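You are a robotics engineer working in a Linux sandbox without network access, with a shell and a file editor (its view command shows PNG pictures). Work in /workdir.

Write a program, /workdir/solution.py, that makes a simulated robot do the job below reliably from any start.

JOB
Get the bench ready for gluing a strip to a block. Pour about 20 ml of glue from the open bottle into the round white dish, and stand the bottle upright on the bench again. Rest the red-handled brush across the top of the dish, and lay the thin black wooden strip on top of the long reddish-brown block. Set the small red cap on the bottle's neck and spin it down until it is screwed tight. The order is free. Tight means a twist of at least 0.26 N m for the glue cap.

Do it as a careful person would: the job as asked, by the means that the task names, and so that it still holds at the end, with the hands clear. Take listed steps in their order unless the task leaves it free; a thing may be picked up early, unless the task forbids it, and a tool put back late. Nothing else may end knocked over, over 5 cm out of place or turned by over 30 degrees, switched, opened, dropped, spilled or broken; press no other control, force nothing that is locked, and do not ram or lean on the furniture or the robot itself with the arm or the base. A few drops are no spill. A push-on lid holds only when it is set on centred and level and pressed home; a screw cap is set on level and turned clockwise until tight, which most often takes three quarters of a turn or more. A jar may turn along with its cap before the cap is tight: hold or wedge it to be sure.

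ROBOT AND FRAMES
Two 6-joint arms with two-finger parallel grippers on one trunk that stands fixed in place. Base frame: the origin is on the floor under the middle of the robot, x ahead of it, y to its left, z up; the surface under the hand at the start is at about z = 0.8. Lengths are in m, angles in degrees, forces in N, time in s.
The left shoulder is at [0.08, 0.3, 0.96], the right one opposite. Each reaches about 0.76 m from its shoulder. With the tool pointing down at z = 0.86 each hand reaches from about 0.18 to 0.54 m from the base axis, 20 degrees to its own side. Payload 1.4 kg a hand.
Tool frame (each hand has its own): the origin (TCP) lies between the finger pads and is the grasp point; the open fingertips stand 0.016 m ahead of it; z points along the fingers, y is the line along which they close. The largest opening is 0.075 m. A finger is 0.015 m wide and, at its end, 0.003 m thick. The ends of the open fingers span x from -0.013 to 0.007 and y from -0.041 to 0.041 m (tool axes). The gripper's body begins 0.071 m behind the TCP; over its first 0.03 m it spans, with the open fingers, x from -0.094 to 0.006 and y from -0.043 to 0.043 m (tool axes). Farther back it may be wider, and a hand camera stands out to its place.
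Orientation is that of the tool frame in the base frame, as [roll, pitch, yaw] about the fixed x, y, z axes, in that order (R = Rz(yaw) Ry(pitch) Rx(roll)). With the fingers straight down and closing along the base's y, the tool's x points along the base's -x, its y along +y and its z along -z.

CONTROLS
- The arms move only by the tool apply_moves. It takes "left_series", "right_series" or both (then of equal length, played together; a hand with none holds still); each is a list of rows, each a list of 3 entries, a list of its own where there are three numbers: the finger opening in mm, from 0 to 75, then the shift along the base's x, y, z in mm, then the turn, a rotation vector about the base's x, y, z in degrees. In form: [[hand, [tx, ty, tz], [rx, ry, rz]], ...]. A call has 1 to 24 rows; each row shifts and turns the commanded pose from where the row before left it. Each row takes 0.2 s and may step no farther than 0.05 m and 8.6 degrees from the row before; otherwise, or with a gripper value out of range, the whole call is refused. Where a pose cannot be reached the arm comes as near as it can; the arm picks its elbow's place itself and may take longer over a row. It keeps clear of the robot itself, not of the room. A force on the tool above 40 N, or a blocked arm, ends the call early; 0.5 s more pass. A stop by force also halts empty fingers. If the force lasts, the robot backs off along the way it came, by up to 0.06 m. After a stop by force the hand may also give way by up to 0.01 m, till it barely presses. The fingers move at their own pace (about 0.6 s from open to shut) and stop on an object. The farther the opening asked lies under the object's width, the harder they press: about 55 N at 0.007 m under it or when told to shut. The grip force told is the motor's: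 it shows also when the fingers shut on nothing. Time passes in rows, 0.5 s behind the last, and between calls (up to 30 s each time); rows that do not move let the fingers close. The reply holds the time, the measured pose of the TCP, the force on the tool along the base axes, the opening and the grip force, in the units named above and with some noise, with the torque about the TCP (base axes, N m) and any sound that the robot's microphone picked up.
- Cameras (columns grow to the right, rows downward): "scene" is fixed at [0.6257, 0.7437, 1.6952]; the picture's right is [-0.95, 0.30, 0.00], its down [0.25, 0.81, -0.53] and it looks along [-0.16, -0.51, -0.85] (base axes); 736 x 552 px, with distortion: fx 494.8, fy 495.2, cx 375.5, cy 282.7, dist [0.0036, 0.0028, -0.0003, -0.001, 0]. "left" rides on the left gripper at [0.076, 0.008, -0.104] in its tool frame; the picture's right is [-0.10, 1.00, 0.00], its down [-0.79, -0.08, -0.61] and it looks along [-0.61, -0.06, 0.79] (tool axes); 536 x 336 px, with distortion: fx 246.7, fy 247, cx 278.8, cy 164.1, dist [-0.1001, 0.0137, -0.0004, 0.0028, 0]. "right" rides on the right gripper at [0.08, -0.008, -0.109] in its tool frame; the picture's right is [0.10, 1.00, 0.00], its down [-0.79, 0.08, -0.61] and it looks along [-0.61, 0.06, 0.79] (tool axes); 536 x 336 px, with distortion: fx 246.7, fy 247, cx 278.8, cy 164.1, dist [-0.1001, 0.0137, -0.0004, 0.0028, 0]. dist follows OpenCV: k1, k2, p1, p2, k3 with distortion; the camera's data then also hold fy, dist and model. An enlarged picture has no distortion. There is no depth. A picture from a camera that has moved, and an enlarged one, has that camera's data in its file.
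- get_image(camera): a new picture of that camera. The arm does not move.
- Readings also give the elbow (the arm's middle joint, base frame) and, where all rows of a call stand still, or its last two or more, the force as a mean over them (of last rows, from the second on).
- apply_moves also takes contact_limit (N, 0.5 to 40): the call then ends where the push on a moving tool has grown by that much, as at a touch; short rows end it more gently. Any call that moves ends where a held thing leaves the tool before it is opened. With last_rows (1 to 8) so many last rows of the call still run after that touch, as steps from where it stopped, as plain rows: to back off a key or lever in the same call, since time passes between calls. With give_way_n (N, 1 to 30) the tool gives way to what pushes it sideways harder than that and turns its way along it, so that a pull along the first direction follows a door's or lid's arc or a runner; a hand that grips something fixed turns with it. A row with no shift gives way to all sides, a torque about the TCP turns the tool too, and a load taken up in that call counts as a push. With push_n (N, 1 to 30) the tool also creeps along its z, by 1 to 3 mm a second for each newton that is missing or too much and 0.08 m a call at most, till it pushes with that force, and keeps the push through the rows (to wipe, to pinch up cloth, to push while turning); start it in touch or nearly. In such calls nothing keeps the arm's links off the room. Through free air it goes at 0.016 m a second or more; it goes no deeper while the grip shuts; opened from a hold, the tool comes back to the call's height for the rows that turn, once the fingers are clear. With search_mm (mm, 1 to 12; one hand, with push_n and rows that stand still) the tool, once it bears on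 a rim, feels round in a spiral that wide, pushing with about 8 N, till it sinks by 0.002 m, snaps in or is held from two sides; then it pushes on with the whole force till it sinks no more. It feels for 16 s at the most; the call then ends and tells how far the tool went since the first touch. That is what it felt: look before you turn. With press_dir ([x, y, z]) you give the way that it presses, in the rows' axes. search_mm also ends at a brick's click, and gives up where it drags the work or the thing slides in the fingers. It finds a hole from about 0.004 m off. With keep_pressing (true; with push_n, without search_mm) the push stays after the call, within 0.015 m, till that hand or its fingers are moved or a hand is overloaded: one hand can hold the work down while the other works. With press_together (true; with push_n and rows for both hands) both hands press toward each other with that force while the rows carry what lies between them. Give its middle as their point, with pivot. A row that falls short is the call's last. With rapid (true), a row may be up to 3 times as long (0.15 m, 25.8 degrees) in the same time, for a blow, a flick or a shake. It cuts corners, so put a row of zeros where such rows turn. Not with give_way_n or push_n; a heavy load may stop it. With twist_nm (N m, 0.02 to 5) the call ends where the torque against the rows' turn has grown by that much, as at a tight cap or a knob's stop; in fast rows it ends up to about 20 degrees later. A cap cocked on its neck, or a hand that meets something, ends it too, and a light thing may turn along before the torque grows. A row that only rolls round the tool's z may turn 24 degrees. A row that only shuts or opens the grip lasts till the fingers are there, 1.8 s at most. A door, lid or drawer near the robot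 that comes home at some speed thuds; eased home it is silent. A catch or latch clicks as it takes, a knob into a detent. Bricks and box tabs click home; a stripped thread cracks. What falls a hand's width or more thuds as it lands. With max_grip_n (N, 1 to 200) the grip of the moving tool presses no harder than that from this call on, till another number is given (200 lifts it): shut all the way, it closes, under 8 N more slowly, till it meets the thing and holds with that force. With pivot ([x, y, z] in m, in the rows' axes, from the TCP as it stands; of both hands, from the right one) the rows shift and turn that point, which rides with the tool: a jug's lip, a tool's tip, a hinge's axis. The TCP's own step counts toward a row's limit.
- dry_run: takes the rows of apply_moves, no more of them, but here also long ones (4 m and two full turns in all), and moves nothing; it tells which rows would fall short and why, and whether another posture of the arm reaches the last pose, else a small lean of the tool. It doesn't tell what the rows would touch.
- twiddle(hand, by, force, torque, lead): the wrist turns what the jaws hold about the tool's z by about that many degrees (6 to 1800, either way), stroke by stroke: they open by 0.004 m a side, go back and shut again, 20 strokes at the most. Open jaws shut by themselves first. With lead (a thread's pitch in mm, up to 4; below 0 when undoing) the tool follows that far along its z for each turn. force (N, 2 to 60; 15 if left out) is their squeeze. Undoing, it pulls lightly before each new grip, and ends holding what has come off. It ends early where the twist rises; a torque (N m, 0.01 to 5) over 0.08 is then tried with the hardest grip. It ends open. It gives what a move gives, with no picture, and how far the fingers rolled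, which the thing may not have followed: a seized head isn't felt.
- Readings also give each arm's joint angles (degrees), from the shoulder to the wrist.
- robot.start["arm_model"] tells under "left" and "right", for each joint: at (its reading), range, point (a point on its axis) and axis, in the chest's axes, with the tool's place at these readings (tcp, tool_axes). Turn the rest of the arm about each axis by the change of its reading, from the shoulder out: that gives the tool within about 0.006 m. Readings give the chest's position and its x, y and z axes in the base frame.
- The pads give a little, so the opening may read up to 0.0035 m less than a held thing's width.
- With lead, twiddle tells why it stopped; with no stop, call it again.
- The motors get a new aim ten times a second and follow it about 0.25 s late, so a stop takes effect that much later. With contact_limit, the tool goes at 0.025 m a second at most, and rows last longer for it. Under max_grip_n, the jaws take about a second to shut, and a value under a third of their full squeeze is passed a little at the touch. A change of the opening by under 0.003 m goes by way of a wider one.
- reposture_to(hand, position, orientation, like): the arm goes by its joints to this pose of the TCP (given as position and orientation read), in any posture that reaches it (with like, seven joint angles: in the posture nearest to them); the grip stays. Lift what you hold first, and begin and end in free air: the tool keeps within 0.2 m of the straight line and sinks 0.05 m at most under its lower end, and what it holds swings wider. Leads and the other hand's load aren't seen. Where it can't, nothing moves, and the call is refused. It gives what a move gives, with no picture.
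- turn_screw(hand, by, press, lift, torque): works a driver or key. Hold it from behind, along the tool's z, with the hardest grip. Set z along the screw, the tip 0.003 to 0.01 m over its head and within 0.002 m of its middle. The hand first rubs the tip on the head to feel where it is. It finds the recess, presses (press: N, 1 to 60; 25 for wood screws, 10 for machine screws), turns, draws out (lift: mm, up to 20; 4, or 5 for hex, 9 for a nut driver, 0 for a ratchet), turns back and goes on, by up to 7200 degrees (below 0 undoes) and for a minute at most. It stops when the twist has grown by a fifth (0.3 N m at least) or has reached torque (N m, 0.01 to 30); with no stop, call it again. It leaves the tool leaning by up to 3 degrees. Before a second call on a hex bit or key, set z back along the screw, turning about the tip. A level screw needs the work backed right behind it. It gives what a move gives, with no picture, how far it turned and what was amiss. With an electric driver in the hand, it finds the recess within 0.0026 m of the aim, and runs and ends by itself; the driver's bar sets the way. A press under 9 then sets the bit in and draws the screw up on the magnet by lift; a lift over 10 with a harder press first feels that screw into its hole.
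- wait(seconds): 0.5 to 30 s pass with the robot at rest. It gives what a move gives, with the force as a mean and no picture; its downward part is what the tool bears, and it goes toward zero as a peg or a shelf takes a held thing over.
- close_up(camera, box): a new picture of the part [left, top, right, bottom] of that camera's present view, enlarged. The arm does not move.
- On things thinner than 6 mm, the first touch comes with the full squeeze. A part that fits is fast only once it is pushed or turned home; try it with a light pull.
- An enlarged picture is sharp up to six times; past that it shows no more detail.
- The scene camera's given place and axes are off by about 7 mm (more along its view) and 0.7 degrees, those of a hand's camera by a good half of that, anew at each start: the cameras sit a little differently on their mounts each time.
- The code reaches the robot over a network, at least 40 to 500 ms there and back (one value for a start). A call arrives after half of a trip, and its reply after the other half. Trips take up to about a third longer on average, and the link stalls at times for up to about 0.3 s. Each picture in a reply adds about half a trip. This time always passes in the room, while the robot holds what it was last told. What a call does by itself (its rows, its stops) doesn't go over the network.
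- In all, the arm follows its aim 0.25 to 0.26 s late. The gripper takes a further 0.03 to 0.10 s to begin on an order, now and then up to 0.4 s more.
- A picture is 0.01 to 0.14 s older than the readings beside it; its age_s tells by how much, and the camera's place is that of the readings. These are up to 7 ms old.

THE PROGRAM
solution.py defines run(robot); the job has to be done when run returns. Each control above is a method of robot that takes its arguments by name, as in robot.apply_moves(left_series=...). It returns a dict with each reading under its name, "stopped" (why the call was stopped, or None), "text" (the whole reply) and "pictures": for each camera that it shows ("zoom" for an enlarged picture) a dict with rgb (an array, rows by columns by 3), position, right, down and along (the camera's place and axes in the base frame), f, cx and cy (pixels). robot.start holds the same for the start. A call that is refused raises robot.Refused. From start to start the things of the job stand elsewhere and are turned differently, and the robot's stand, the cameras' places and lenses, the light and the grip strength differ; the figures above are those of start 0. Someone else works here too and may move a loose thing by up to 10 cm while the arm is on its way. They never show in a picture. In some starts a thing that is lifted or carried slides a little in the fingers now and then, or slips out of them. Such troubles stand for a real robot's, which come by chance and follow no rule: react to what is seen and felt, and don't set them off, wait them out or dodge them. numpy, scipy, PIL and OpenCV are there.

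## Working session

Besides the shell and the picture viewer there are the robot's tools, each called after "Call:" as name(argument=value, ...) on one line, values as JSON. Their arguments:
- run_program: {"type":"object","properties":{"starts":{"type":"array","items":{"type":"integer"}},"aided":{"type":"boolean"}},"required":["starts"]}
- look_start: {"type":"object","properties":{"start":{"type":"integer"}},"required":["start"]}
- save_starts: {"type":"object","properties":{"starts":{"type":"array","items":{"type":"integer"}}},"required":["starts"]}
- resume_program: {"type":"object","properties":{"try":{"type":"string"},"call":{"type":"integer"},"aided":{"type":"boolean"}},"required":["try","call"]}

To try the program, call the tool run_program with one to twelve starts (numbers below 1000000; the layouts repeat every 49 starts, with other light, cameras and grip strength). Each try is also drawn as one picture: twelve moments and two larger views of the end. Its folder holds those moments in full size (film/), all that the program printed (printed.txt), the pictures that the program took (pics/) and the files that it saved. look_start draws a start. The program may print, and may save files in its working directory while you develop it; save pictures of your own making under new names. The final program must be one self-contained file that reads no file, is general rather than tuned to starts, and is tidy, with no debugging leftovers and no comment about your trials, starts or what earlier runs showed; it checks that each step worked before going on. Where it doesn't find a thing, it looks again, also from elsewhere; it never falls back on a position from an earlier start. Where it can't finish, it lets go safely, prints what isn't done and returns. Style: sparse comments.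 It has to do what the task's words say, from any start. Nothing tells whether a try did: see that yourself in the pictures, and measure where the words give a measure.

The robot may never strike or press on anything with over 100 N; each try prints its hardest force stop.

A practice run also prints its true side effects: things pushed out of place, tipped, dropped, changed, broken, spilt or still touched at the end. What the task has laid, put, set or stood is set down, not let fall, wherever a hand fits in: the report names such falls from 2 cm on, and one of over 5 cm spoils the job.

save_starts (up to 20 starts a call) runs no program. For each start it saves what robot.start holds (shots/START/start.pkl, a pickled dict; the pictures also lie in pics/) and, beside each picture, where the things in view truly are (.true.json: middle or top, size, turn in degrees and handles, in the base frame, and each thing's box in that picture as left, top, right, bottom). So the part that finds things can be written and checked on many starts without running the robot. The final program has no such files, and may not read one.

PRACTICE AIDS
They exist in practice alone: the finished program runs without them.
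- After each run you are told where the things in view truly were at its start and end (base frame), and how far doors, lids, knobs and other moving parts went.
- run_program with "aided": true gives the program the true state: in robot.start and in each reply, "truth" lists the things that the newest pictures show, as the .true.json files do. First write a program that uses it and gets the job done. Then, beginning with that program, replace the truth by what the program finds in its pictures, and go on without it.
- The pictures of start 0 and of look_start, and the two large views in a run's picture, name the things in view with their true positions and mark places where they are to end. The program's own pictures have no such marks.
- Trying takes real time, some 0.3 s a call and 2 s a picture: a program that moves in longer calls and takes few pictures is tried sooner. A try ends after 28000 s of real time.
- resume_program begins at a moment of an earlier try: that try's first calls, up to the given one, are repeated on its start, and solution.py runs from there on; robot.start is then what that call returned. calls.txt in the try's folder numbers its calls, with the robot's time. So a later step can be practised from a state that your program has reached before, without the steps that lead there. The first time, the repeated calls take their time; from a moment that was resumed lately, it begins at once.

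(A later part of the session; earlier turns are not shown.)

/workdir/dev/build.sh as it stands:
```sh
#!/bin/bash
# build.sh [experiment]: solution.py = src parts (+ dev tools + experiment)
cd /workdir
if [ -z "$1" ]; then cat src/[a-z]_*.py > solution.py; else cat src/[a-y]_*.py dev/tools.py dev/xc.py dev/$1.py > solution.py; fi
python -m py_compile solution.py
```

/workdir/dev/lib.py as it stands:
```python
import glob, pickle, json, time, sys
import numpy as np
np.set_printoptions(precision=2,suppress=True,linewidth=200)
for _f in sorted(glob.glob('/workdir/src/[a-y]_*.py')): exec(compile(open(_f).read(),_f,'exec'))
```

```bash
cd /workdir; for s in 30051 40047 40096; do echo == $s; sed 's/  */ /g' runs/087_start$s/log.txt | grep -v "hold \|confirm" | grep -m1 -B5 -A4 " glue " | sed 's/belief-read[^d]*drift/drift/' | cut -c1-170; done
```

```text
== 30051
[37 64s] moved left belief-goal [2.3 0.1 7.9] drift [-3.2 -0.5 0.1] sag [-0.1 -0.3 -0.8 0.4 0.6 -0.2] q [ -5. 73. 33. 58. 53. -108.]
[38 66s] moved left belief-goal [-2. 1.2 -7.1] drift [-3.2 -0.5 0.1] sag [-0.2 -0.4 -1.4 0.3 1.1 -0.2] q [ -5. 73. 35. 58. 53. -108.]
[41 72s] moved left belief-goal [-3.1 -1.9 -1.6] drift [-2.7 -0.2 0.8] sag [-0.1 -1.1 0.8 -2.2 0.6 -0.1] q [ -22. 75. 31. 23. 12. -107.]
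[43 74s] moved left belief-goal [-2.1 -0.5 -5.9] drift [-4.5 4.6 1.5] sag [-0.1 -1.3 0.7 -2.3 0.5 -0.1] q [ -22. 75. 32. 21. 11. -107.]
[46 78s] seek strip False [ 6.6 -0.9 0.5] -3d lean 0/22
[48 78s] glue 0.0 tilt 49.6 [ 2.2 -0.8 1.1] lean 50/50
[49 82s] moved left belief-goal [-3.4 -0.4 -5.1] drift [-4.5 4.6 1.5] sag [-0. -1.2 -0.1 -2.3 0.4 -0.1] q [-24. 68. 49. 4. 1. -97.]
[51 84s] moved left belief-goal [-0.2 -0.6 -0.1] drift [-3.2 6.2 2.7] sag [-0.1 -1.3 -0. -2.4 0. 0. ] q [-25. 66. 57. -8. -4. -89.]
[52 84s] glue 0.0 tilt 77.2 [3.9 0.2 0.1] lean 77/78
[53 86s] moved left belief-goal [-0.1 0.1 -0.9] drift [-3.2 6.2 2.7] sag [-0.1 -1.3 0. -2.5 0. -0. ] q [-25. 66. 58. -10. -5. -88.]
== 40047
[25 52s] seek strip True [ 4.4 -1.3 0.5] -0d lean 0/22
[32 63s] grasp left bottle tilt -55 x 0 True [ 2.6 -1.4 0. ] lean 0/1 w 0.0509 drift [-3.4 -1.3 -0.9]
[33 66s] moved left belief-goal [-1.1 1.6 -5.8] drift [-3.4 -1.3 -0.9] sag [-0. 0.1 -1.2 0.4 0.6 0. ] q [ -5. 74. 33. 59. 52. -108.]
[34 68s] moved left belief-goal [1.5 0.9 0.7] drift [-3.4 -1.3 -0.9] sag [-0. -0. -0.4 0. 1.2 -0. ] q [ -5. 74. 31. 59. 53. -108.]
[38 76s] moved left belief-goal [-1.8 -0.4 4.1] drift [-4.9 -0. 0.1] sag [-0.1 -0.5 -0.6 -2. 0.3 -0. ] q [ -22. 76. 34. 14. 16. -108.]
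[43 81s] glue 0.0 tilt 49.8 [ 3.5 -0.6 -0.7] lean 50/50
[44 86s] moved left belief-goal [-2. -0. -7.2] drift [-6.2 3.3 1.4] sag [-0.1 -0.7 -1. -1.8 0.2 -0.1] q [-23. 72. 50. -6. 9. -98.]
[46 89s] moved left belief-goal [-0.6 -0.5 -1. ] drift [-4.2 6.4 3. ] sag [-0. -0.7 -1. -1.9 0.3 -0. ] q [-24. 70. 57. -18. 4. -90.]
[47 89s] glue 0.0 tilt 77.4 [ 4.1 -0.2 0.3] lean 77/78
[48 90s] moved left belief-goal [ 0.5 -0.1 0.5] drift [-4.2 6.4 3. ] sag [-0.1 -0.7 -0.9 -1.8 0.3 -0.1] q [-24. 70. 57. -20. 4. -89.]
== 40096
[28 57s] seek strip True [ 4. -0.4 0.5] -0d lean 0/22
[38 72s] grasp left bottle tilt -55 x 0 True [ 1.4 -0. 0. ] lean 0/0 w 0.0509 drift [-2.9 -1.3 -1.4]
[39 75s] moved left belief-goal [-0.5 1.1 -4.9] drift [-2.9 -1.3 -1.4] sag [-0.1 -0.9 0.8 -0.9 0.2 -0.2] q [ -5. 75. 34. 57. 54. -108.]
[43 84s] moved left belief-goal [-3. 0.1 -5.5] drift [-3.7 -0.6 -0.2] sag [-0. -0.8 -1.9 -0.9 0.6 -0.1] q [ -21. 77. 34. 13. 17. -108.]
[45 86s] moved left belief-goal [0.2 0.3 4.3] drift [-6.2 3.2 1.4] sag [-0.1 -0.6 -1.9 -1. 0.6 -0.2] q [ -21. 77. 33. 12. 17. -109.]
[49 90s] glue 0.0 tilt 50.5 [1.9 0.4 0.6] lean 51/51
[50 95s] moved left belief-goal [ 0.8 -1.5 2.4] drift [-6.2 3.2 1.4] sag [-0. -0.8 -0.5 -2.1 0.5 -0.1] q [-23. 73. 46. -4. 10. -99.]
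[52 98s] moved left belief-goal [-1.8 -0.7 -2.4] drift [-5.4 5.3 2.5] sag [ 0. -0.8 -0.9 -2. 0.5 -0.2] q [-23. 70. 55. -17. 6. -90.]
[53 98s] glue 0.0 tilt 77.6 [2.5 1.8 0.8] lean 78/78
[54 100s] moved left belief-goal [ 0.2 -0.1 0.2] drift [-5.4 5.3 2.5] sag [-0. -0.8 -0.9 -1.7 0.4 -0.2] q [-23. 70. 56. -19. 6. -89.]
```

```bash
cd /workdir; bash dev/build.sh; cp solution.py dev/final_v4.py; awk 'length>120' solution.py | wc -l; grep -n "truth\|pickle\|open(" solution.py; python -c "
print([(s,s%49) for s in (30063,30064,30065,30066,30067,30068,30069,30077,30079,30080,30081,30100)])"
```

```text
0
832:        """How far postures stay from the joints' ends, in truth and as the motors count."""
[(30063, 26), (30064, 27), (30065, 28), (30066, 29), (30067, 30), (30068, 31), (30069, 32), (30077, 40), (30079, 42), (30080, 43), (30081, 44), (30100, 14)]
```

Call:
run_program(starts=[30063,30064,30065,30066,30067,30068,30069,30077,30079,30080,30081,30100])

```text
start 30063: the program ran to its end; ended at 470 s after 293 calls; force stops 0; side effects: none; picture: runs/088_start30063/film.png
truly, at the start (base frame, m): glue bottle middle [0.603, -0.145, 0.857], turned -161.0 degrees; glue dish middle [0.634, -0.279, 0.817], turned -145.0 degrees; cork-faced assembly bench top [0.59, 0.02, 0.8], turned -180.0 degrees; glue brush middle [0.404, 0.137, 0.808], turned -41.0 degrees; ebony strip middle [0.477, -0.353, 0.803], turned -122.0 degrees; mahogany block middle [0.427, -0.473, 0.809], turned -159.0 degrees; glue cap middle [0.47, -0.072, 0.812], turned -180.0 degrees; felt buffing block middle [0.64, -0.052, 0.815], turned -180.0 degrees
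truly, at the end (base frame, m): glue bottle middle [0.422, -0.178, 0.857], turned 177.0 degrees; glue dish middle [0.634, -0.279, 0.817], turned -145.0 degrees; cork-faced assembly bench top [0.59, 0.02, 0.8], turned -180.0 degrees; glue brush middle [0.635, -0.28, 0.842], turned -152.0 degrees; ebony strip middle [0.427, -0.473, 0.821], turned -159.0 degrees; mahogany block middle [0.427, -0.473, 0.809], turned -159.0 degrees; glue cap middle [0.422, -0.178, 0.906], turned -118.0 degrees

start 30064: the program ran to its end; ended at 426 s after 244 calls; force stops 0; side effects: none; picture: runs/088_start30064/film.png
truly, at the start (base frame, m): glue bottle middle [0.449, -0.017, 0.857], turned 98.0 degrees; glue dish middle [0.37, -0.118, 0.817], turned 125.0 degrees; cork-faced assembly bench top [0.59, 0.07, 0.8], turned -180.0 degrees; glue brush middle [0.517, 0.339, 0.808], turned 78.0 degrees; ebony strip middle [0.345, 0.011, 0.803], turned 21.0 degrees; mahogany block middle [0.374, -0.29, 0.809], turned 174.0 degrees; glue cap middle [0.423, 0.17, 0.812], turned -180.0 degrees; felt buffing block middle [0.593, 0.19, 0.815], turned -180.0 degrees
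truly, at the end (base frame, m): glue bottle middle [0.489, -0.038, 0.857], turned 109.0 degrees; glue dish middle [0.37, -0.118, 0.817], turned 125.0 degrees; cork-faced assembly bench top [0.59, 0.07, 0.8], turned -180.0 degrees; glue brush middle [0.373, -0.119, 0.842], turned -33.0 degrees; ebony strip middle [0.373, -0.291, 0.821], turned -6.0 degrees; mahogany block middle [0.374, -0.29, 0.809], turned 174.0 degrees; glue cap middle [0.489, -0.038, 0.906], turned -127.0 degrees

start 30065: the program ran to its end; ended at 557 s after 352 calls; force stops 0; side effects: none; picture: runs/088_start30065/film.png
truly, at the start (base frame, m): glue bottle middle [0.608, -0.012, 0.857], turned 132.0 degrees; glue dish middle [0.626, -0.127, 0.817], turned 43.0 degrees; cork-faced assembly bench top [0.64, 0.12, 0.8], turned -180.0 degrees; glue brush middle [0.593, 0.364, 0.808], turned 133.0 degrees; ebony strip middle [0.502, -0.077, 0.803], turned 108.0 degrees; mahogany block middle [0.592, -0.318, 0.809], turned -74.0 degrees; glue cap middle [0.52, 0.148, 0.812], turned -180.0 degrees; felt buffing block middle [0.69, 0.168, 0.815], turned -180.0 degrees
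truly, at the end (base frame, m): glue bottle middle [0.47, -0.073, 0.857], turned 151.0 degrees; glue dish middle [0.626, -0.127, 0.817], turned 44.0 degrees; cork-faced assembly bench top [0.64, 0.12, 0.8], turned -180.0 degrees; glue brush middle [0.631, -0.126, 0.842], turned 8.0 degrees; ebony strip middle [0.591, -0.317, 0.821], turned -74.0 degrees; mahogany block middle [0.592, -0.318, 0.809], turned -74.0 degrees; glue cap middle [0.47, -0.073, 0.906], turned -125.0 degrees

start 30066: the program ran to its end; ended at 464 s after 291 calls; force stops 0; side effects: none; picture: runs/088_start30066/film.png
truly, at the start (base frame, m): glue bottle middle [0.581, -0.061, 0.857], turned 85.0 degrees; glue dish middle [0.712, -0.14, 0.817], turned -62.0 degrees; cork-faced assembly bench top [0.59, 0.07, 0.8], turned -180.0 degrees; glue brush middle [0.594, 0.404, 0.808], turned 71.0 degrees; ebony strip middle [0.391, 0.018, 0.803], turned -141.0 degrees; mahogany block middle [0.452, -0.158, 0.809], turned -57.0 degrees; glue cap middle [0.555, 0.17, 0.812], turned -180.0 degrees; felt buffing block middle [0.725, 0.19, 0.815], turned -180.0 degrees
truly, at the end (base frame, m): glue bottle middle [0.489, 0.071, 0.857], turned 99.0 degrees; glue dish middle [0.714, -0.14, 0.817], turned -62.0 degrees; cork-faced assembly bench top [0.59, 0.07, 0.8], turned -180.0 degrees; glue brush middle [0.718, -0.135, 0.842], turned 4.0 degrees; ebony strip middle [0.453, -0.157, 0.821], turned 123.0 degrees; mahogany block middle [0.452, -0.158, 0.809], turned -58.0 degrees; glue cap middle [0.489, 0.071, 0.906], turned -112.0 degrees

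start 30067: the program ran to its end; ended at 458 s after 278 calls; force stops 0; side effects: none; picture: runs/088_start30067/film.png
truly, at the start (base frame, m): glue bottle middle [0.59, -0.077, 0.857], turned -124.0 degrees; glue dish middle [0.647, -0.184, 0.817], turned -102.0 degrees; cork-faced assembly bench top [0.64, 0.02, 0.8], turned -180.0 degrees; glue brush middle [0.399, 0.141, 0.808], turned -88.0 degrees; ebony strip middle [0.439, -0.124, 0.803], turned -101.0 degrees; mahogany block middle [0.527, -0.355, 0.809], turned 60.0 degrees; glue cap middle [0.52, 0.053, 0.812], turned -180.0 degrees; felt buffing block middle [0.69, 0.073, 0.815], turned -180.0 degrees
truly, at the end (base frame, m): glue bottle middle [0.439, -0.143, 0.857], turned -145.0 degrees; glue dish middle [0.647, -0.184, 0.817], turned -101.0 degrees; cork-faced assembly bench top [0.64, 0.02, 0.8], turned -180.0 degrees; glue brush middle [0.651, -0.183, 0.842], turned -160.0 degrees; ebony strip middle [0.527, -0.354, 0.821], turned -119.0 degrees; mahogany block middle [0.527, -0.355, 0.809], turned 60.0 degrees; glue cap middle [0.439, -0.143, 0.906], turned -134.0 degrees

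start 30068: the program ran to its end; ended at 412 s after 258 calls; force stops 0; side effects: none; picture: runs/088_start30068/film.png
truly, at the start (base frame, m): glue bottle middle [0.499, 0.029, 0.857], turned -83.0 degrees; glue dish middle [0.692, -0.181, 0.817], turned -132.0 degrees; cork-faced assembly bench top [0.59, 0.02, 0.8], turned -180.0 degrees; glue brush middle [0.406, 0.236, 0.808], turned 65.0 degrees; ebony strip middle [0.463, -0.089, 0.803], turned 41.0 degrees; mahogany block middle [0.401, -0.254, 0.809], turned 103.0 degrees; glue cap middle [0.505, 0.12, 0.812], turned -180.0 degrees; felt buffing block middle [0.675, 0.14, 0.815], turned -180.0 degrees
truly, at the end (base frame, m): glue bottle middle [0.457, 0.031, 0.857], turned -92.0 degrees; glue dish middle [0.692, -0.181, 0.817], turned -132.0 degrees; cork-faced assembly bench top [0.59, 0.02, 0.8], turned -180.0 degrees; glue brush middle [0.695, -0.189, 0.842], turned -19.0 degrees; ebony strip middle [0.4, -0.254, 0.821], turned -77.0 degrees; mahogany block middle [0.401, -0.254, 0.809], turned 103.0 degrees; glue cap middle [0.457, 0.031, 0.906], turned -120.0 degrees

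start 30069: the program ran to its end; ended at 460 s after 286 calls; force stops 0; side effects: none; picture: runs/088_start30069/film.png
truly, at the start (base frame, m): glue bottle middle [0.598, -0.06, 0.857], turned 164.0 degrees; glue dish middle [0.537, -0.227, 0.817], turned -49.0 degrees; cork-faced assembly bench top [0.59, 0.07, 0.8], turned -180.0 degrees; glue brush middle [0.596, 0.214, 0.808], turned -160.0 degrees; ebony strip middle [0.392, -0.031, 0.803], turned 70.0 degrees; mahogany block middle [0.438, -0.365, 0.809], turned 22.0 degrees; glue cap middle [0.47, 0.059, 0.812], turned -180.0 degrees; felt buffing block middle [0.64, 0.079, 0.815], turned -180.0 degrees
truly, at the end (base frame, m): glue bottle middle [0.386, -0.18, 0.857], turned 144.0 degrees; glue dish middle [0.537, -0.227, 0.817], turned -49.0 degrees; cork-faced assembly bench top [0.59, 0.07, 0.8], turned -180.0 degrees; glue brush middle [0.54, -0.232, 0.842], turned 135.0 degrees; ebony strip middle [0.439, -0.365, 0.821], turned 22.0 degrees; mahogany block middle [0.438, -0.365, 0.809], turned 22.0 degrees; glue cap middle [0.386, -0.18, 0.906], turned -132.0 degrees

start 30077: the program ran to its end; ended at 480 s after 313 calls; force stops 0; side effects: none; picture: runs/088_start30077/film.png
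truly, at the start (base frame, m): glue bottle middle [0.523, 0.121, 0.857], turned -164.0 degrees; glue dish middle [0.571, 0.03, 0.817], turned 74.0 degrees; cork-faced assembly bench top [0.59, 0.12, 0.8], turned -180.0 degrees; glue brush middle [0.468, 0.518, 0.808], turned 178.0 degrees; ebony strip middle [0.408, 0.184, 0.803], turned -163.0 degrees; mahogany block middle [0.454, -0.148, 0.809], turned 32.0 degrees; glue cap middle [0.47, 0.253, 0.812], turned -180.0 degrees; felt buffing block middle [0.64, 0.273, 0.815], turned -180.0 degrees
truly, at the end (base frame, m): glue bottle middle [0.424, 0.066, 0.857], turned -155.0 degrees; glue dish middle [0.571, 0.03, 0.817], turned 74.0 degrees; cork-faced assembly bench top [0.59, 0.12, 0.8], turned -180.0 degrees; glue brush middle [0.573, 0.029, 0.842], turned 127.0 degrees; ebony strip middle [0.451, -0.15, 0.821], turned -148.0 degrees; mahogany block middle [0.454, -0.148, 0.809], turned 32.0 degrees; glue cap middle [0.424, 0.066, 0.906], turned -136.0 degrees

start 30079: the program ran to its end; ended at 445 s after 284 calls; force stops 0; side effects: none; picture: runs/088_start30079/film.png
truly, at the start (base frame, m): glue bottle middle [0.442, 0.295, 0.857], turned -144.0 degrees; glue dish middle [0.639, 0.212, 0.817], turned -80.0 degrees; cork-faced assembly bench top [0.59, 0.12, 0.8], turned -180.0 degrees; glue brush middle [0.377, 0.515, 0.808], turned -61.0 degrees; ebony strip middle [0.329, 0.089, 0.803], turned 51.0 degrees; mahogany block middle [0.529, -0.104, 0.809], turned -69.0 degrees; glue cap middle [0.47, 0.374, 0.812], turned -180.0 degrees
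truly, at the end (base frame, m): glue bottle middle [0.452, 0.094, 0.857], turned 155.0 degrees; glue dish middle [0.639, 0.212, 0.817], turned -80.0 degrees; cork-faced assembly bench top [0.59, 0.12, 0.8], turned -180.0 degrees; glue brush middle [0.644, 0.215, 0.842], turned -160.0 degrees; ebony strip middle [0.512, -0.069, 0.821], turned 111.0 degrees; mahogany block middle [0.529, -0.104, 0.809], turned -69.0 degrees; glue cap middle [0.452, 0.094, 0.906], turned -153.0 degrees

start 30080: the program ran to its end; ended at 502 s after 319 calls; force stops 0; side effects: none; picture: runs/088_start30080/film.png
truly, at the start (base frame, m): glue bottle middle [0.605, -0.186, 0.857], turned -163.0 degrees; glue dish middle [0.506, -0.279, 0.817], turned 107.0 degrees; cork-faced assembly bench top [0.59, 0.02, 0.8], turned -180.0 degrees; glue brush middle [0.433, 0.181, 0.808], turned 1.0 degrees; ebony strip middle [0.383, -0.194, 0.803], turned 45.0 degrees; mahogany block middle [0.549, -0.5, 0.809], turned -20.0 degrees; glue cap middle [0.47, -0.062, 0.812], turned -180.0 degrees; felt buffing block middle [0.64, -0.042, 0.815], turned -180.0 degrees
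truly, at the end (base frame, m): glue bottle middle [0.352, -0.249, 0.857], turned 176.0 degrees; glue dish middle [0.506, -0.279, 0.817], turned 107.0 degrees; cork-faced assembly bench top [0.59, 0.02, 0.8], turned -180.0 degrees; glue brush middle [0.51, -0.286, 0.842], turned -73.0 degrees; ebony strip middle [0.547, -0.499, 0.821], turned -21.0 degrees; mahogany block middle [0.549, -0.5, 0.809], turned -20.0 degrees; glue cap middle [0.352, -0.249, 0.905], turned -152.0 degrees

start 30081: the program ran to its end; ended at 486 s after 293 calls; force stops 0; side effects: none; picture: runs/088_start30081/film.png
truly, at the start (base frame, m): glue bottle middle [0.365, 0.23, 0.857], turned -158.0 degrees; glue dish middle [0.358, 0.08, 0.817], turned -6.0 degrees; cork-faced assembly bench top [0.54, 0.07, 0.8], turned -180.0 degrees; glue brush middle [0.512, 0.504, 0.808], turned 91.0 degrees; ebony strip middle [0.352, 0.165, 0.803], turned -174.0 degrees; mahogany block middle [0.465, -0.135, 0.809], turned -12.0 degrees; glue cap middle [0.42, 0.318, 0.812], turned -180.0 degrees; felt buffing block middle [0.59, 0.338, 0.815], turned -180.0 degrees
truly, at the end (base frame, m): glue bottle middle [0.475, -0.003, 0.857], turned 159.0 degrees; glue dish middle [0.358, 0.08, 0.817], turned -6.0 degrees; cork-faced assembly bench top [0.54, 0.07, 0.8], turned -180.0 degrees; glue brush middle [0.362, 0.081, 0.842], turned 23.0 degrees; ebony strip middle [0.464, -0.136, 0.821], turned -13.0 degrees; mahogany block middle [0.465, -0.135, 0.809], turned -13.0 degrees; felt buffing block middle [0.59, 0.338, 0.815], turned -180.0 degrees

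start 30100: the program ran to its end; ended at 498 s after 281 calls; force stops 0; side effects: none; picture: runs/088_start30100/film.png
truly, at the start (base frame, m): glue bottle middle [0.62, 0.094, 0.857], turned 140.0 degrees; glue dish middle [0.659, -0.062, 0.817], turned 142.0 degrees; cork-faced assembly bench top [0.59, 0.02, 0.8], turned -180.0 degrees; glue brush middle [0.497, 0.488, 0.808], turned -46.0 degrees; ebony strip middle [0.299, 0.015, 0.803], turned 91.0 degrees; mahogany block middle [0.437, -0.052, 0.809], turned -149.0 degrees; glue cap middle [0.47, 0.29, 0.812], turned -180.0 degrees; felt buffing block middle [0.64, 0.31, 0.815], turned -180.0 degrees
truly, at the end (base frame, m): glue bottle middle [0.459, 0.097, 0.857], turned 120.0 degrees; glue dish middle [0.659, -0.062, 0.817], turned 142.0 degrees; cork-faced assembly bench top [0.59, 0.02, 0.8], turned -180.0 degrees; glue brush middle [0.662, -0.061, 0.842], turned -176.0 degrees; ebony strip middle [0.436, -0.053, 0.821], turned 32.0 degrees; mahogany block middle [0.437, -0.052, 0.809], turned -149.0 degrees; glue cap middle [0.459, 0.097, 0.906], turned -126.0 degrees
```

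```bash
cd /workdir; ls; ls runs | tail -15; cmp solution.py dev/final_v4.py && echo same; wc solution.py
```

```text
__pycache__
dev
pics
runs
shots
solution.py
src
start0
087_start30051
087_start40047
087_start40096
088_start30063
088_start30064
088_start30065
088_start30066
088_start30067
088_start30068
088_start30069
088_start30077
088_start30079
088_start30080
088_start30081
088_start30100
same
  2135  13136 107411 solution.py
```

View /workdir/runs/088_start30081/film.png

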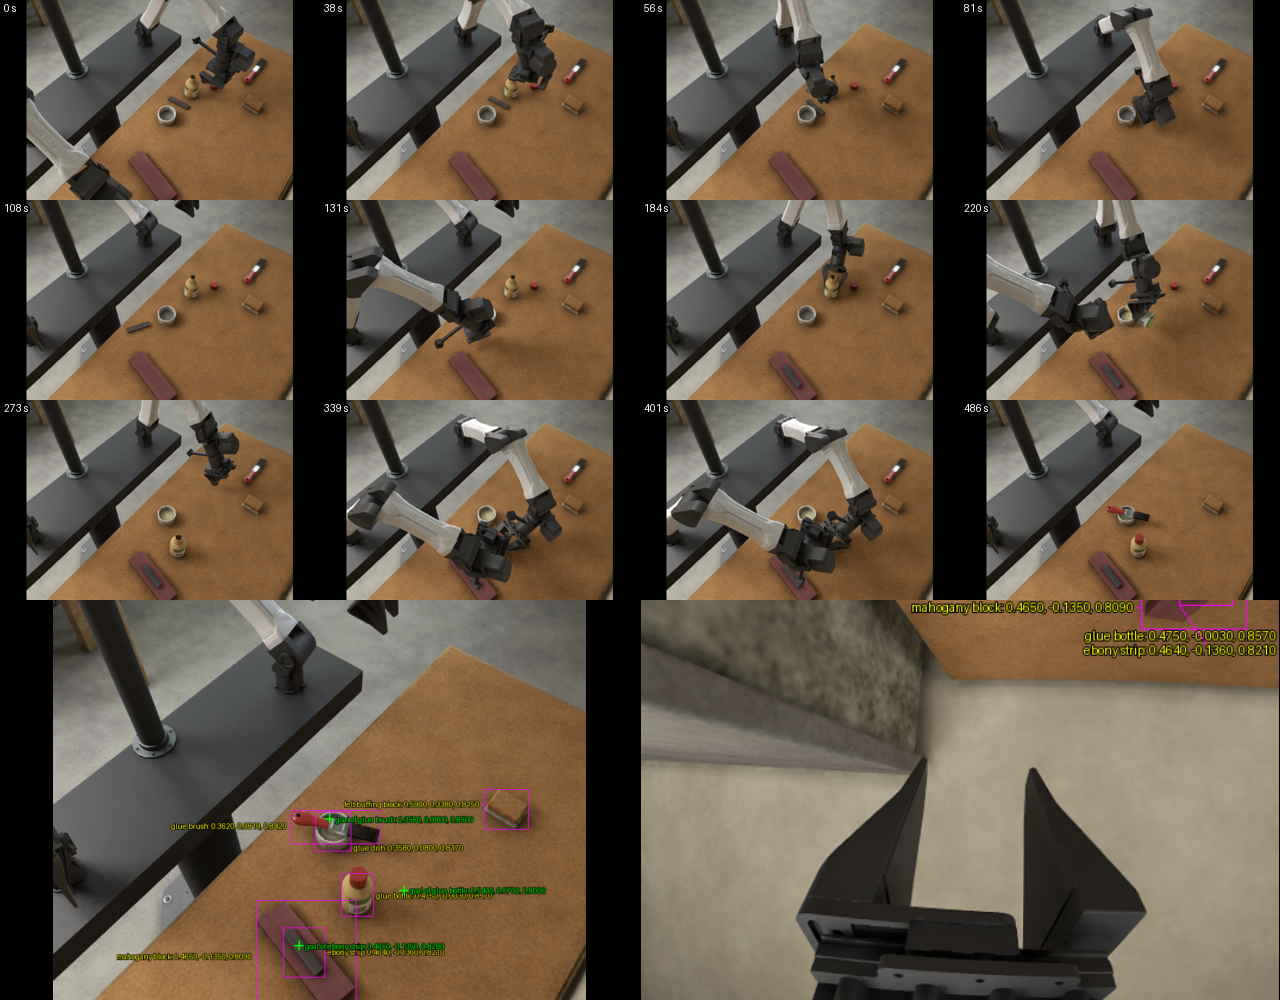

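```bash
cd /workdir/dev; timeout 550 python amounts.py 088
```

```text
30063 18.9 ml 1.00; 30064 19.4 ml 0.99; 30065 17.3 ml 1.00; 30066 18.9 ml 1.00; 30067 18.3 ml 1.00; 30068 19.4 ml 1.00; 30069 16.2 ml 1.00; 30077 16.2 ml 0.98; 30079 12.5 ml 0.99; 30080 15.7 ml 1.00; 30081 16.8 ml 0.99; 30100 19.4 ml 0.99; 
```

View /tmp/v.png

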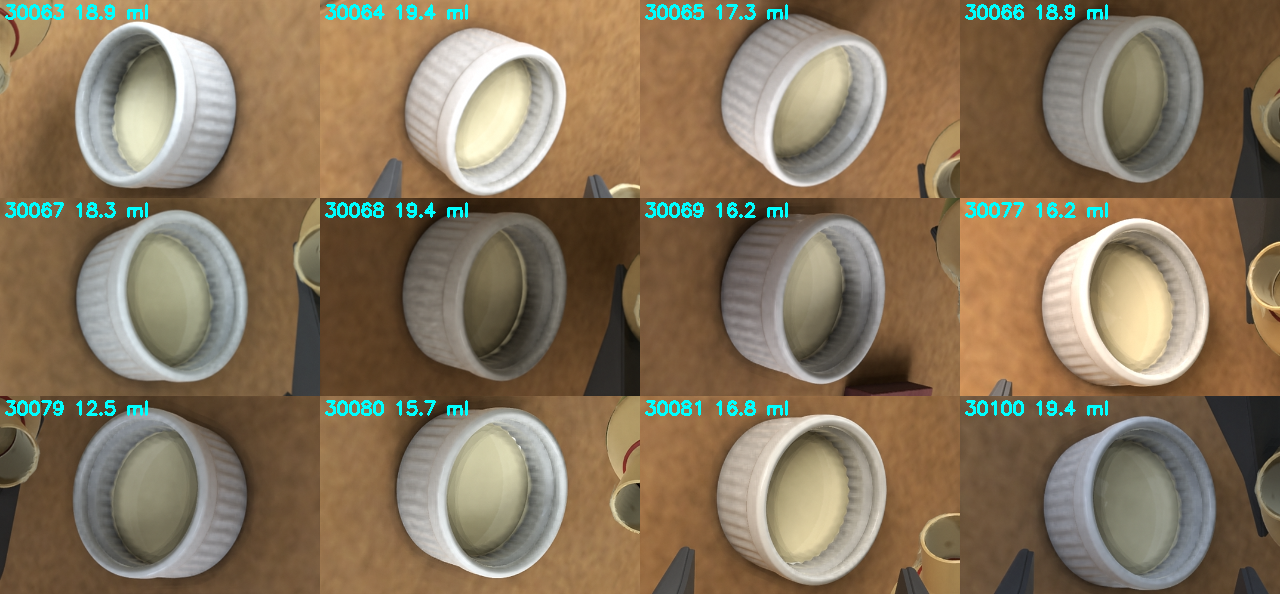

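```bash
cd /workdir/dev; cat amounts.py; ls ../runs/088_start30079 ../runs/088_start30079/pics | head -120
```

```text
from off import *
import os
ims=[]
for d in sorted(glob.glob(f'/workdir/runs/{sys.argv[1]}_start*')):
    run=os.path.basename(d); S=int(run.split('start')[1])
    calls=[l.split() for l in open(d+'/calls.txt') if l[0].isdigit()]
    fs=sorted(f[:-4] for f in os.listdir(d+'/pics') if f.endswith('zoom.png'))
    z=[k for k,c in enumerate(calls) if c[-1]=='close_up']; assert len(z)==len(fs)
    last=[k for k in z if calls[k-1][-1]=='wait' and calls[k-2][-1]=='apply_moves' and calls[k-3][-1]=='close_up'][-1]
    p=picture(run,fs[z.index(last)]); v=View(p,camera_pose(p))
    rig=world(S%49); eyes=Eyes(rig); dish=rig.things['dish']
    for t in rig.things.values():
        if t is not dish: t.T=None
    c=on_plane(v.T,v.rays(np.array([[v.shape[1]/2,v.shape[0]/2]])),BENCH+.0175)[0]
    # turn the camera so that the known dish sits in the middle of the picture
    a,b=unit(c-v.T[:3,3]),unit(dish.place+.0175*UP-v.T[:3,3]); v.T=pose(spin(np.cross(a,b))@v.T[:3,:3],v.T[:3,3])
    for reaches in ((0.006,0.003,0.002),(0.002,0.001,0.001)):
        mid=shifted(dish.T,.0175*UP)
        F,sup=dish.refine([v],lambda x: mid@nudge(x)@pose(p=-.0175*UP),[.03,.03,.03,.15,.15,.001],reaches)
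        v.T=dish.T@inv(F)@v.T
    try: ml=f'{eyes.glue_in(dish,v):.1f} ml'
    except Trouble as e: ml='?'
    own=[l.split()[3] for l in open(d+'/log.txt') if ' glue ' in l][-1:] if os.path.exists(d+'/log.txt') else ''
    print(S,ml,f'{sup:.2f}',*own,end='; ')
    im=cv2.resize(v.rgb,(320,int(320*v.shape[0]/v.shape[1]))).copy(); cv2.putText(im,f'{S} {ml}',(4,18),0,.6,(0,255,255),2); ims.append(im)
show(ims,4)
../runs/088_start30079:
calls.txt
film
film.png
pics
printed.txt
solution.py

../runs/088_start30079/pics:
000_left.json
000_left.png
000_right.json
000_right.png
000_scene.json
000_scene.png
002_zoom.json
002_zoom.png
003_zoom.json
003_zoom.png
004_zoom.json
004_zoom.png
005_zoom.json
005_zoom.png
006_zoom.json
006_zoom.png
009_left.json
009_left.png
010_right.json
010_right.png
012_left.json
012_left.png
013_right.json
013_right.png
016_left.json
016_left.png
017_right.json
017_right.png
019_left.json
019_left.png
020_right.json
020_right.png
023_left.json
023_left.png
024_right.json
024_right.png
029_left.json
029_left.png
032_left.json
032_left.png
034_left.json
034_left.png
041_left.json
041_left.png
045_left.json
045_left.png
048_left.json
048_left.png
057_left.json
057_left.png
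063_left.json
063_left.png
066_left.json
066_left.png
068_left.json
068_left.png
075_left.json
075_left.png
079_left.json
079_left.png
081_left.json
081_left.png
091_left.json
091_left.png
095_left.json
095_left.png
097_left.json
097_left.png
099_left.json
099_left.png
105_left.json
105_left.png
107_left.json
107_left.png
108_left.json
108_left.png
112_left.json
112_left.png
117_right.json
117_right.png
118_right.json
118_right.png
119_zoom.json
119_zoom.png
121_left.json
121_left.png
124_zoom.json
124_zoom.png
126_zoom.json
126_zoom.png
128_zoom.json
128_zoom.png
130_zoom.json
130_zoom.png
132_zoom.json
132_zoom.png
134_zoom.json
134_zoom.png
137_zoom.json
137_zoom.png
139_zoom.json
139_zoom.png
141_zoom.json
141_zoom.png
143_zoom.json
143_zoom.png
145_zoom.json
145_zoom.png
147_zoom.json
147_zoom.png
149_zoom.json
```

```bash
cd /workdir; cat dev/off.py; ls src; grep -n "def glue_in" -A75 solution.py
```

```text
from lib import *
exec(open('/workdir/dev/tools.py').read())
class Fake:
    Refused=Exception
    def __init__(s,start): s.start=start
def truth_of(S):
    out={}
    for f in glob.glob(f'/workdir/shots/{S}/pics/000_*.true.json'):
        for t in json.load(open(f))['things']: out[NM.get(t['name'],t['name'])]=t
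    return out
def world(S):
    st=pickle.load(open(f'/workdir/shots/{S}/start.pkl','rb')); tap=Tap(Fake(st)); tap.truth=truth_of(S); rig=Rig(tap); use_truth(rig)
    for a in rig.arms.values(): a.reading=mirrored(a.hand,PARK)
    return rig
def loadview(run,name,key):
    d=pickle.load(open(f'/workdir/runs/{run}/{name}.pkl','rb'))[key]
    v=View(dict(rgb=d['rgb'],f=d['f'][0],fy=d['f'][1],cx=d['c'][0]+.5,cy=d['c'][1]+.5,dist=d['dist']),d['T'],d['cork'])
    v.hidden=np.unpackbits(d['hidden'])[:v.shape[0]*v.shape[1]].reshape(v.shape)>0; return v
def load(run,name): return pickle.load(open(f'/workdir/runs/{run}/{name}.pkl','rb'))
def outline(im,view,th,T,c=(0,255,255),s=1):
    for _,part in th.parts:
        cv2.polylines(im,[np.round((cv2.convexHull(view.project(carry(T,part)).astype(np.float32))+.5)*s*8-4).astype(np.int32)],True,c,1,cv2.LINE_AA,3)
def circle(im,view,T,r,z,c=(0,255,255),s=1):
    uv=view.project(carry(T,lathe((r,z),count=60)))
    for u in (uv+.5)*s-.5: cv2.circle(im,tuple(np.round(u*8).astype(int).tolist()),6,c,-1,cv2.LINE_AA,3)
def big(view,s=2): return cv2.resize(view.rgb,None,fx=s,fy=s,interpolation=cv2.INTER_CUBIC)
def show(ims,cols=2,name='/tmp/v.png'):
    h=max(i.shape[0] for i in ims); w=max(i.shape[1] for i in ims); ims=[np.pad(i,((0,h-i.shape[0]),(0,w-i.shape[1]),(0,0))) for i in ims]
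    while len(ims)%cols: ims.append(ims[0]*0)
    cv2.imwrite(name,np.vstack([np.hstack(ims[i:i+cols]) for i in range(0,len(ims),cols)])[...,::-1])
CAL=[f'015_start{k}' for k in [1,7,12,*range(16,25)]]
RUNS=[f'007_start{k}' for k in (0,2,3)]+[f'014_start{k}' for k in range(4,16) if k not in(7,12)]+CAL
def survey_of(run):
    rig,eyes=load_state(Fake(pickle.load(open(f'/workdir/runs/{run}/state_survey.pkl','rb'))['start']),f'/workdir/runs/{run}/state_survey.pkl')
    return rig,eyes,[loadview(run,os.path.basename(f)[:-4],'v') for f in sorted(glob.glob(f'/workdir/runs/{run}/view*.pkl'))]
def align(A,B):
    a,b=A.mean(0),B.mean(0); H=(A-a).T@(B-b); t=np.arctan2(H[0,1]-H[1,0],H[0,0]+H[1,1]); R=rz(t); return pose(R,np.r_[b,0]-R@np.r_[a,0])
def state(run,name):
    p=f'/workdir/runs/{run}/state_{name}.pkl'; return load_state(Fake(pickle.load(open(p,'rb'))['start']),p)
def picture(run,n):
    d=json.load(open(f'/workdir/runs/{run}/pics/{n}.json')); d['rgb']=cv2.imread(f'/workdir/runs/{run}/pics/{n}.png')[...,::-1].copy(); return d
a_geom.py
b_view.py
c_body.py
d_things.py
e_rig.py
f_eyes.py
g_hands.py
h_job.py
z_run.py
1380:    def glue_in(self, dish, view):
1381-        """Millilitres in the dish, from how far the glue reaches along its floor and up its far wall."""
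1382-        view = self.screened(view, dish)
1383-        T, edged = dish.fit_flat([view], dish.T, (0.005, 0.002, 0.001))
1384-        if edged < 0.5:
1385-            T, edged = dish.fit_flat([view], dish.T, (0.012, 0.007, 0.004, 0.002, 0.001))
1386-        along = np.arange(-25, 26, 0.2)
1387-        radius, height = 29 + np.minimum(along, 0) + 0.04 * np.maximum(along - 8, -8), 7 + np.maximum(along, 0)
1388-        away = T[:3, 3] - view.T[:3, 3]
1389-        angle = np.arctan2(away[1], away[0]) + np.linspace(-75, 75, 51)[:, None] * DEG
1390-        profile = np.stack([radius * np.cos(angle), radius * np.sin(angle), height + 0 * angle], -1) / 1000
1391-        uv = view.project(T[:3, 3] + profile)
1392-        yellow = sample(view.tone[..., 1], uv)[view.shows(uv).all(1)]
1393-        if edged < 0.5 or len(yellow) < 8:
1394-            raise Trouble("the dish is not in sight")
1395-        yellow -= np.median(yellow[:, along > 19])
1396-        floor = np.median(yellow[:, along < -3])
1397-        border = 0.53 * floor if floor > 0.13 else 0.13
1398-        reach = np.median(along[np.argmax(np.cumsum(yellow - border, 1), 1)])
1399-        return np.interp(reach, [-25, -16, -10, -5, 2, 7.6, 25], [0, 0.4, 2.5, 5, 8.5, 12, 58])
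1400-
1401-    def in_hand(self, arm, view, guess):
1402-        """Where the held thing appears in the tool's frame, and how well its outline was seen."""
1403-        thing, T = arm.held, arm.T
1404-        spread = np.array([0.004, 0.001, 0.004, 0.015, 0.15, 0.015, 0.004])
1405-        if thing.name == "cap":
1406-            spread[:6] = 0.0003, 0.0003, 0.0003, 0.005, 0.015, 0.005
1407-
1408-        def fit(start, reaches):
1409-            fitted, edged = thing.refine([view], lambda x: T @ nudge(x[:6]) @ start @ pose(p=x[6] * UP),
1410-                                         spread, reaches)
1411-            return inv(T) @ fitted, edged
1412-
1413-        best = fit(guess, (0.0015, 0.001))
1414-        margin = best[1] + 0.12
1415-        for slid in np.arange(0, min(thing.size[2] * 0.6, 0.035), 0.006) if best[1] < 0.8 else []:
1416-            hold, edged = fit(guess @ pose(p=-slid * UP), (0.005, 0.003, 0.002, 0.001))
1417-            if edged > max(margin, best[1]) and (inv(guess) @ hold)[2, 3] < 0.003:
1418-                best = hold, edged
1419-        return best
1420-
1421-
1422-# ---------------------------------------------------------------- handling
1423-
1424-# Width where it is held, opening on the way there, squeeze, and the tool's tilts.
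1425-HANDLING = {
1426-    "bottle": (0.053, 0.075, 40, (-55, -35, -10, 15, 35, 50, 62)),
1427-    "cap": (0.029, 0.055, 30, (0, -30, -15, 15, 30, 42, 50)),
1428-    "brush": (0.0275, 0.05, 14, (0, -30, -15, 15, 30, 42, 50)),
1429-    "strip": (0.02, 0.044, 30, (0, -30, -15, 15, 30, 42, 50)),
1430-}
1431-RELAY = 0.7
1432-
1433-
1434-def grips(thing):
1435-    """Poses of the tool in the thing's frame, one for each tilt."""
1436-    tilt = np.array(HANDLING[thing.name][3]) * DEG
1437-    R = pointing(0, tilt)
1438-    if thing.name == "bottle":
1439-        x, z = 0.002 * np.sign(tilt), np.interp(tilt / DEG, [-55, -35, 35, 62], [0.06, 0.062, 0.062, 0.064])
1440-    elif thing.name == "cap":
1441-        x, z = -0.003 * np.sin(tilt), np.where(tilt == 0, 0.023, 0.02)
1442-    else:
1443-        lowest = (R @ np.array([[0.007, -0.008], [0, 0], [0.016, 0.016]]))[:, 2].min(1)
1444-        x, z = -0.012 * np.sin(tilt), (0.001 if thing.name == "strip" else 0.002) - lowest
1445-    tools = pose(R, np.c_[x, 0 * x, z])
1446-    if thing.name == "brush":
1447-        ferrule, handle = (standing(x, 0, np.array([0, np.pi]), 0)[:, None] @ tools for x in (0.006, -0.064))
1448-        return np.concatenate([*ferrule, handle[0], handle[1, tilt < 35 * DEG]])
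1449-    return tools
1450-
1451-
1452-def off_middle(grip):
1453-    return abs(grip[..., 0, 3]) > 0.04
1454-
1455-
```

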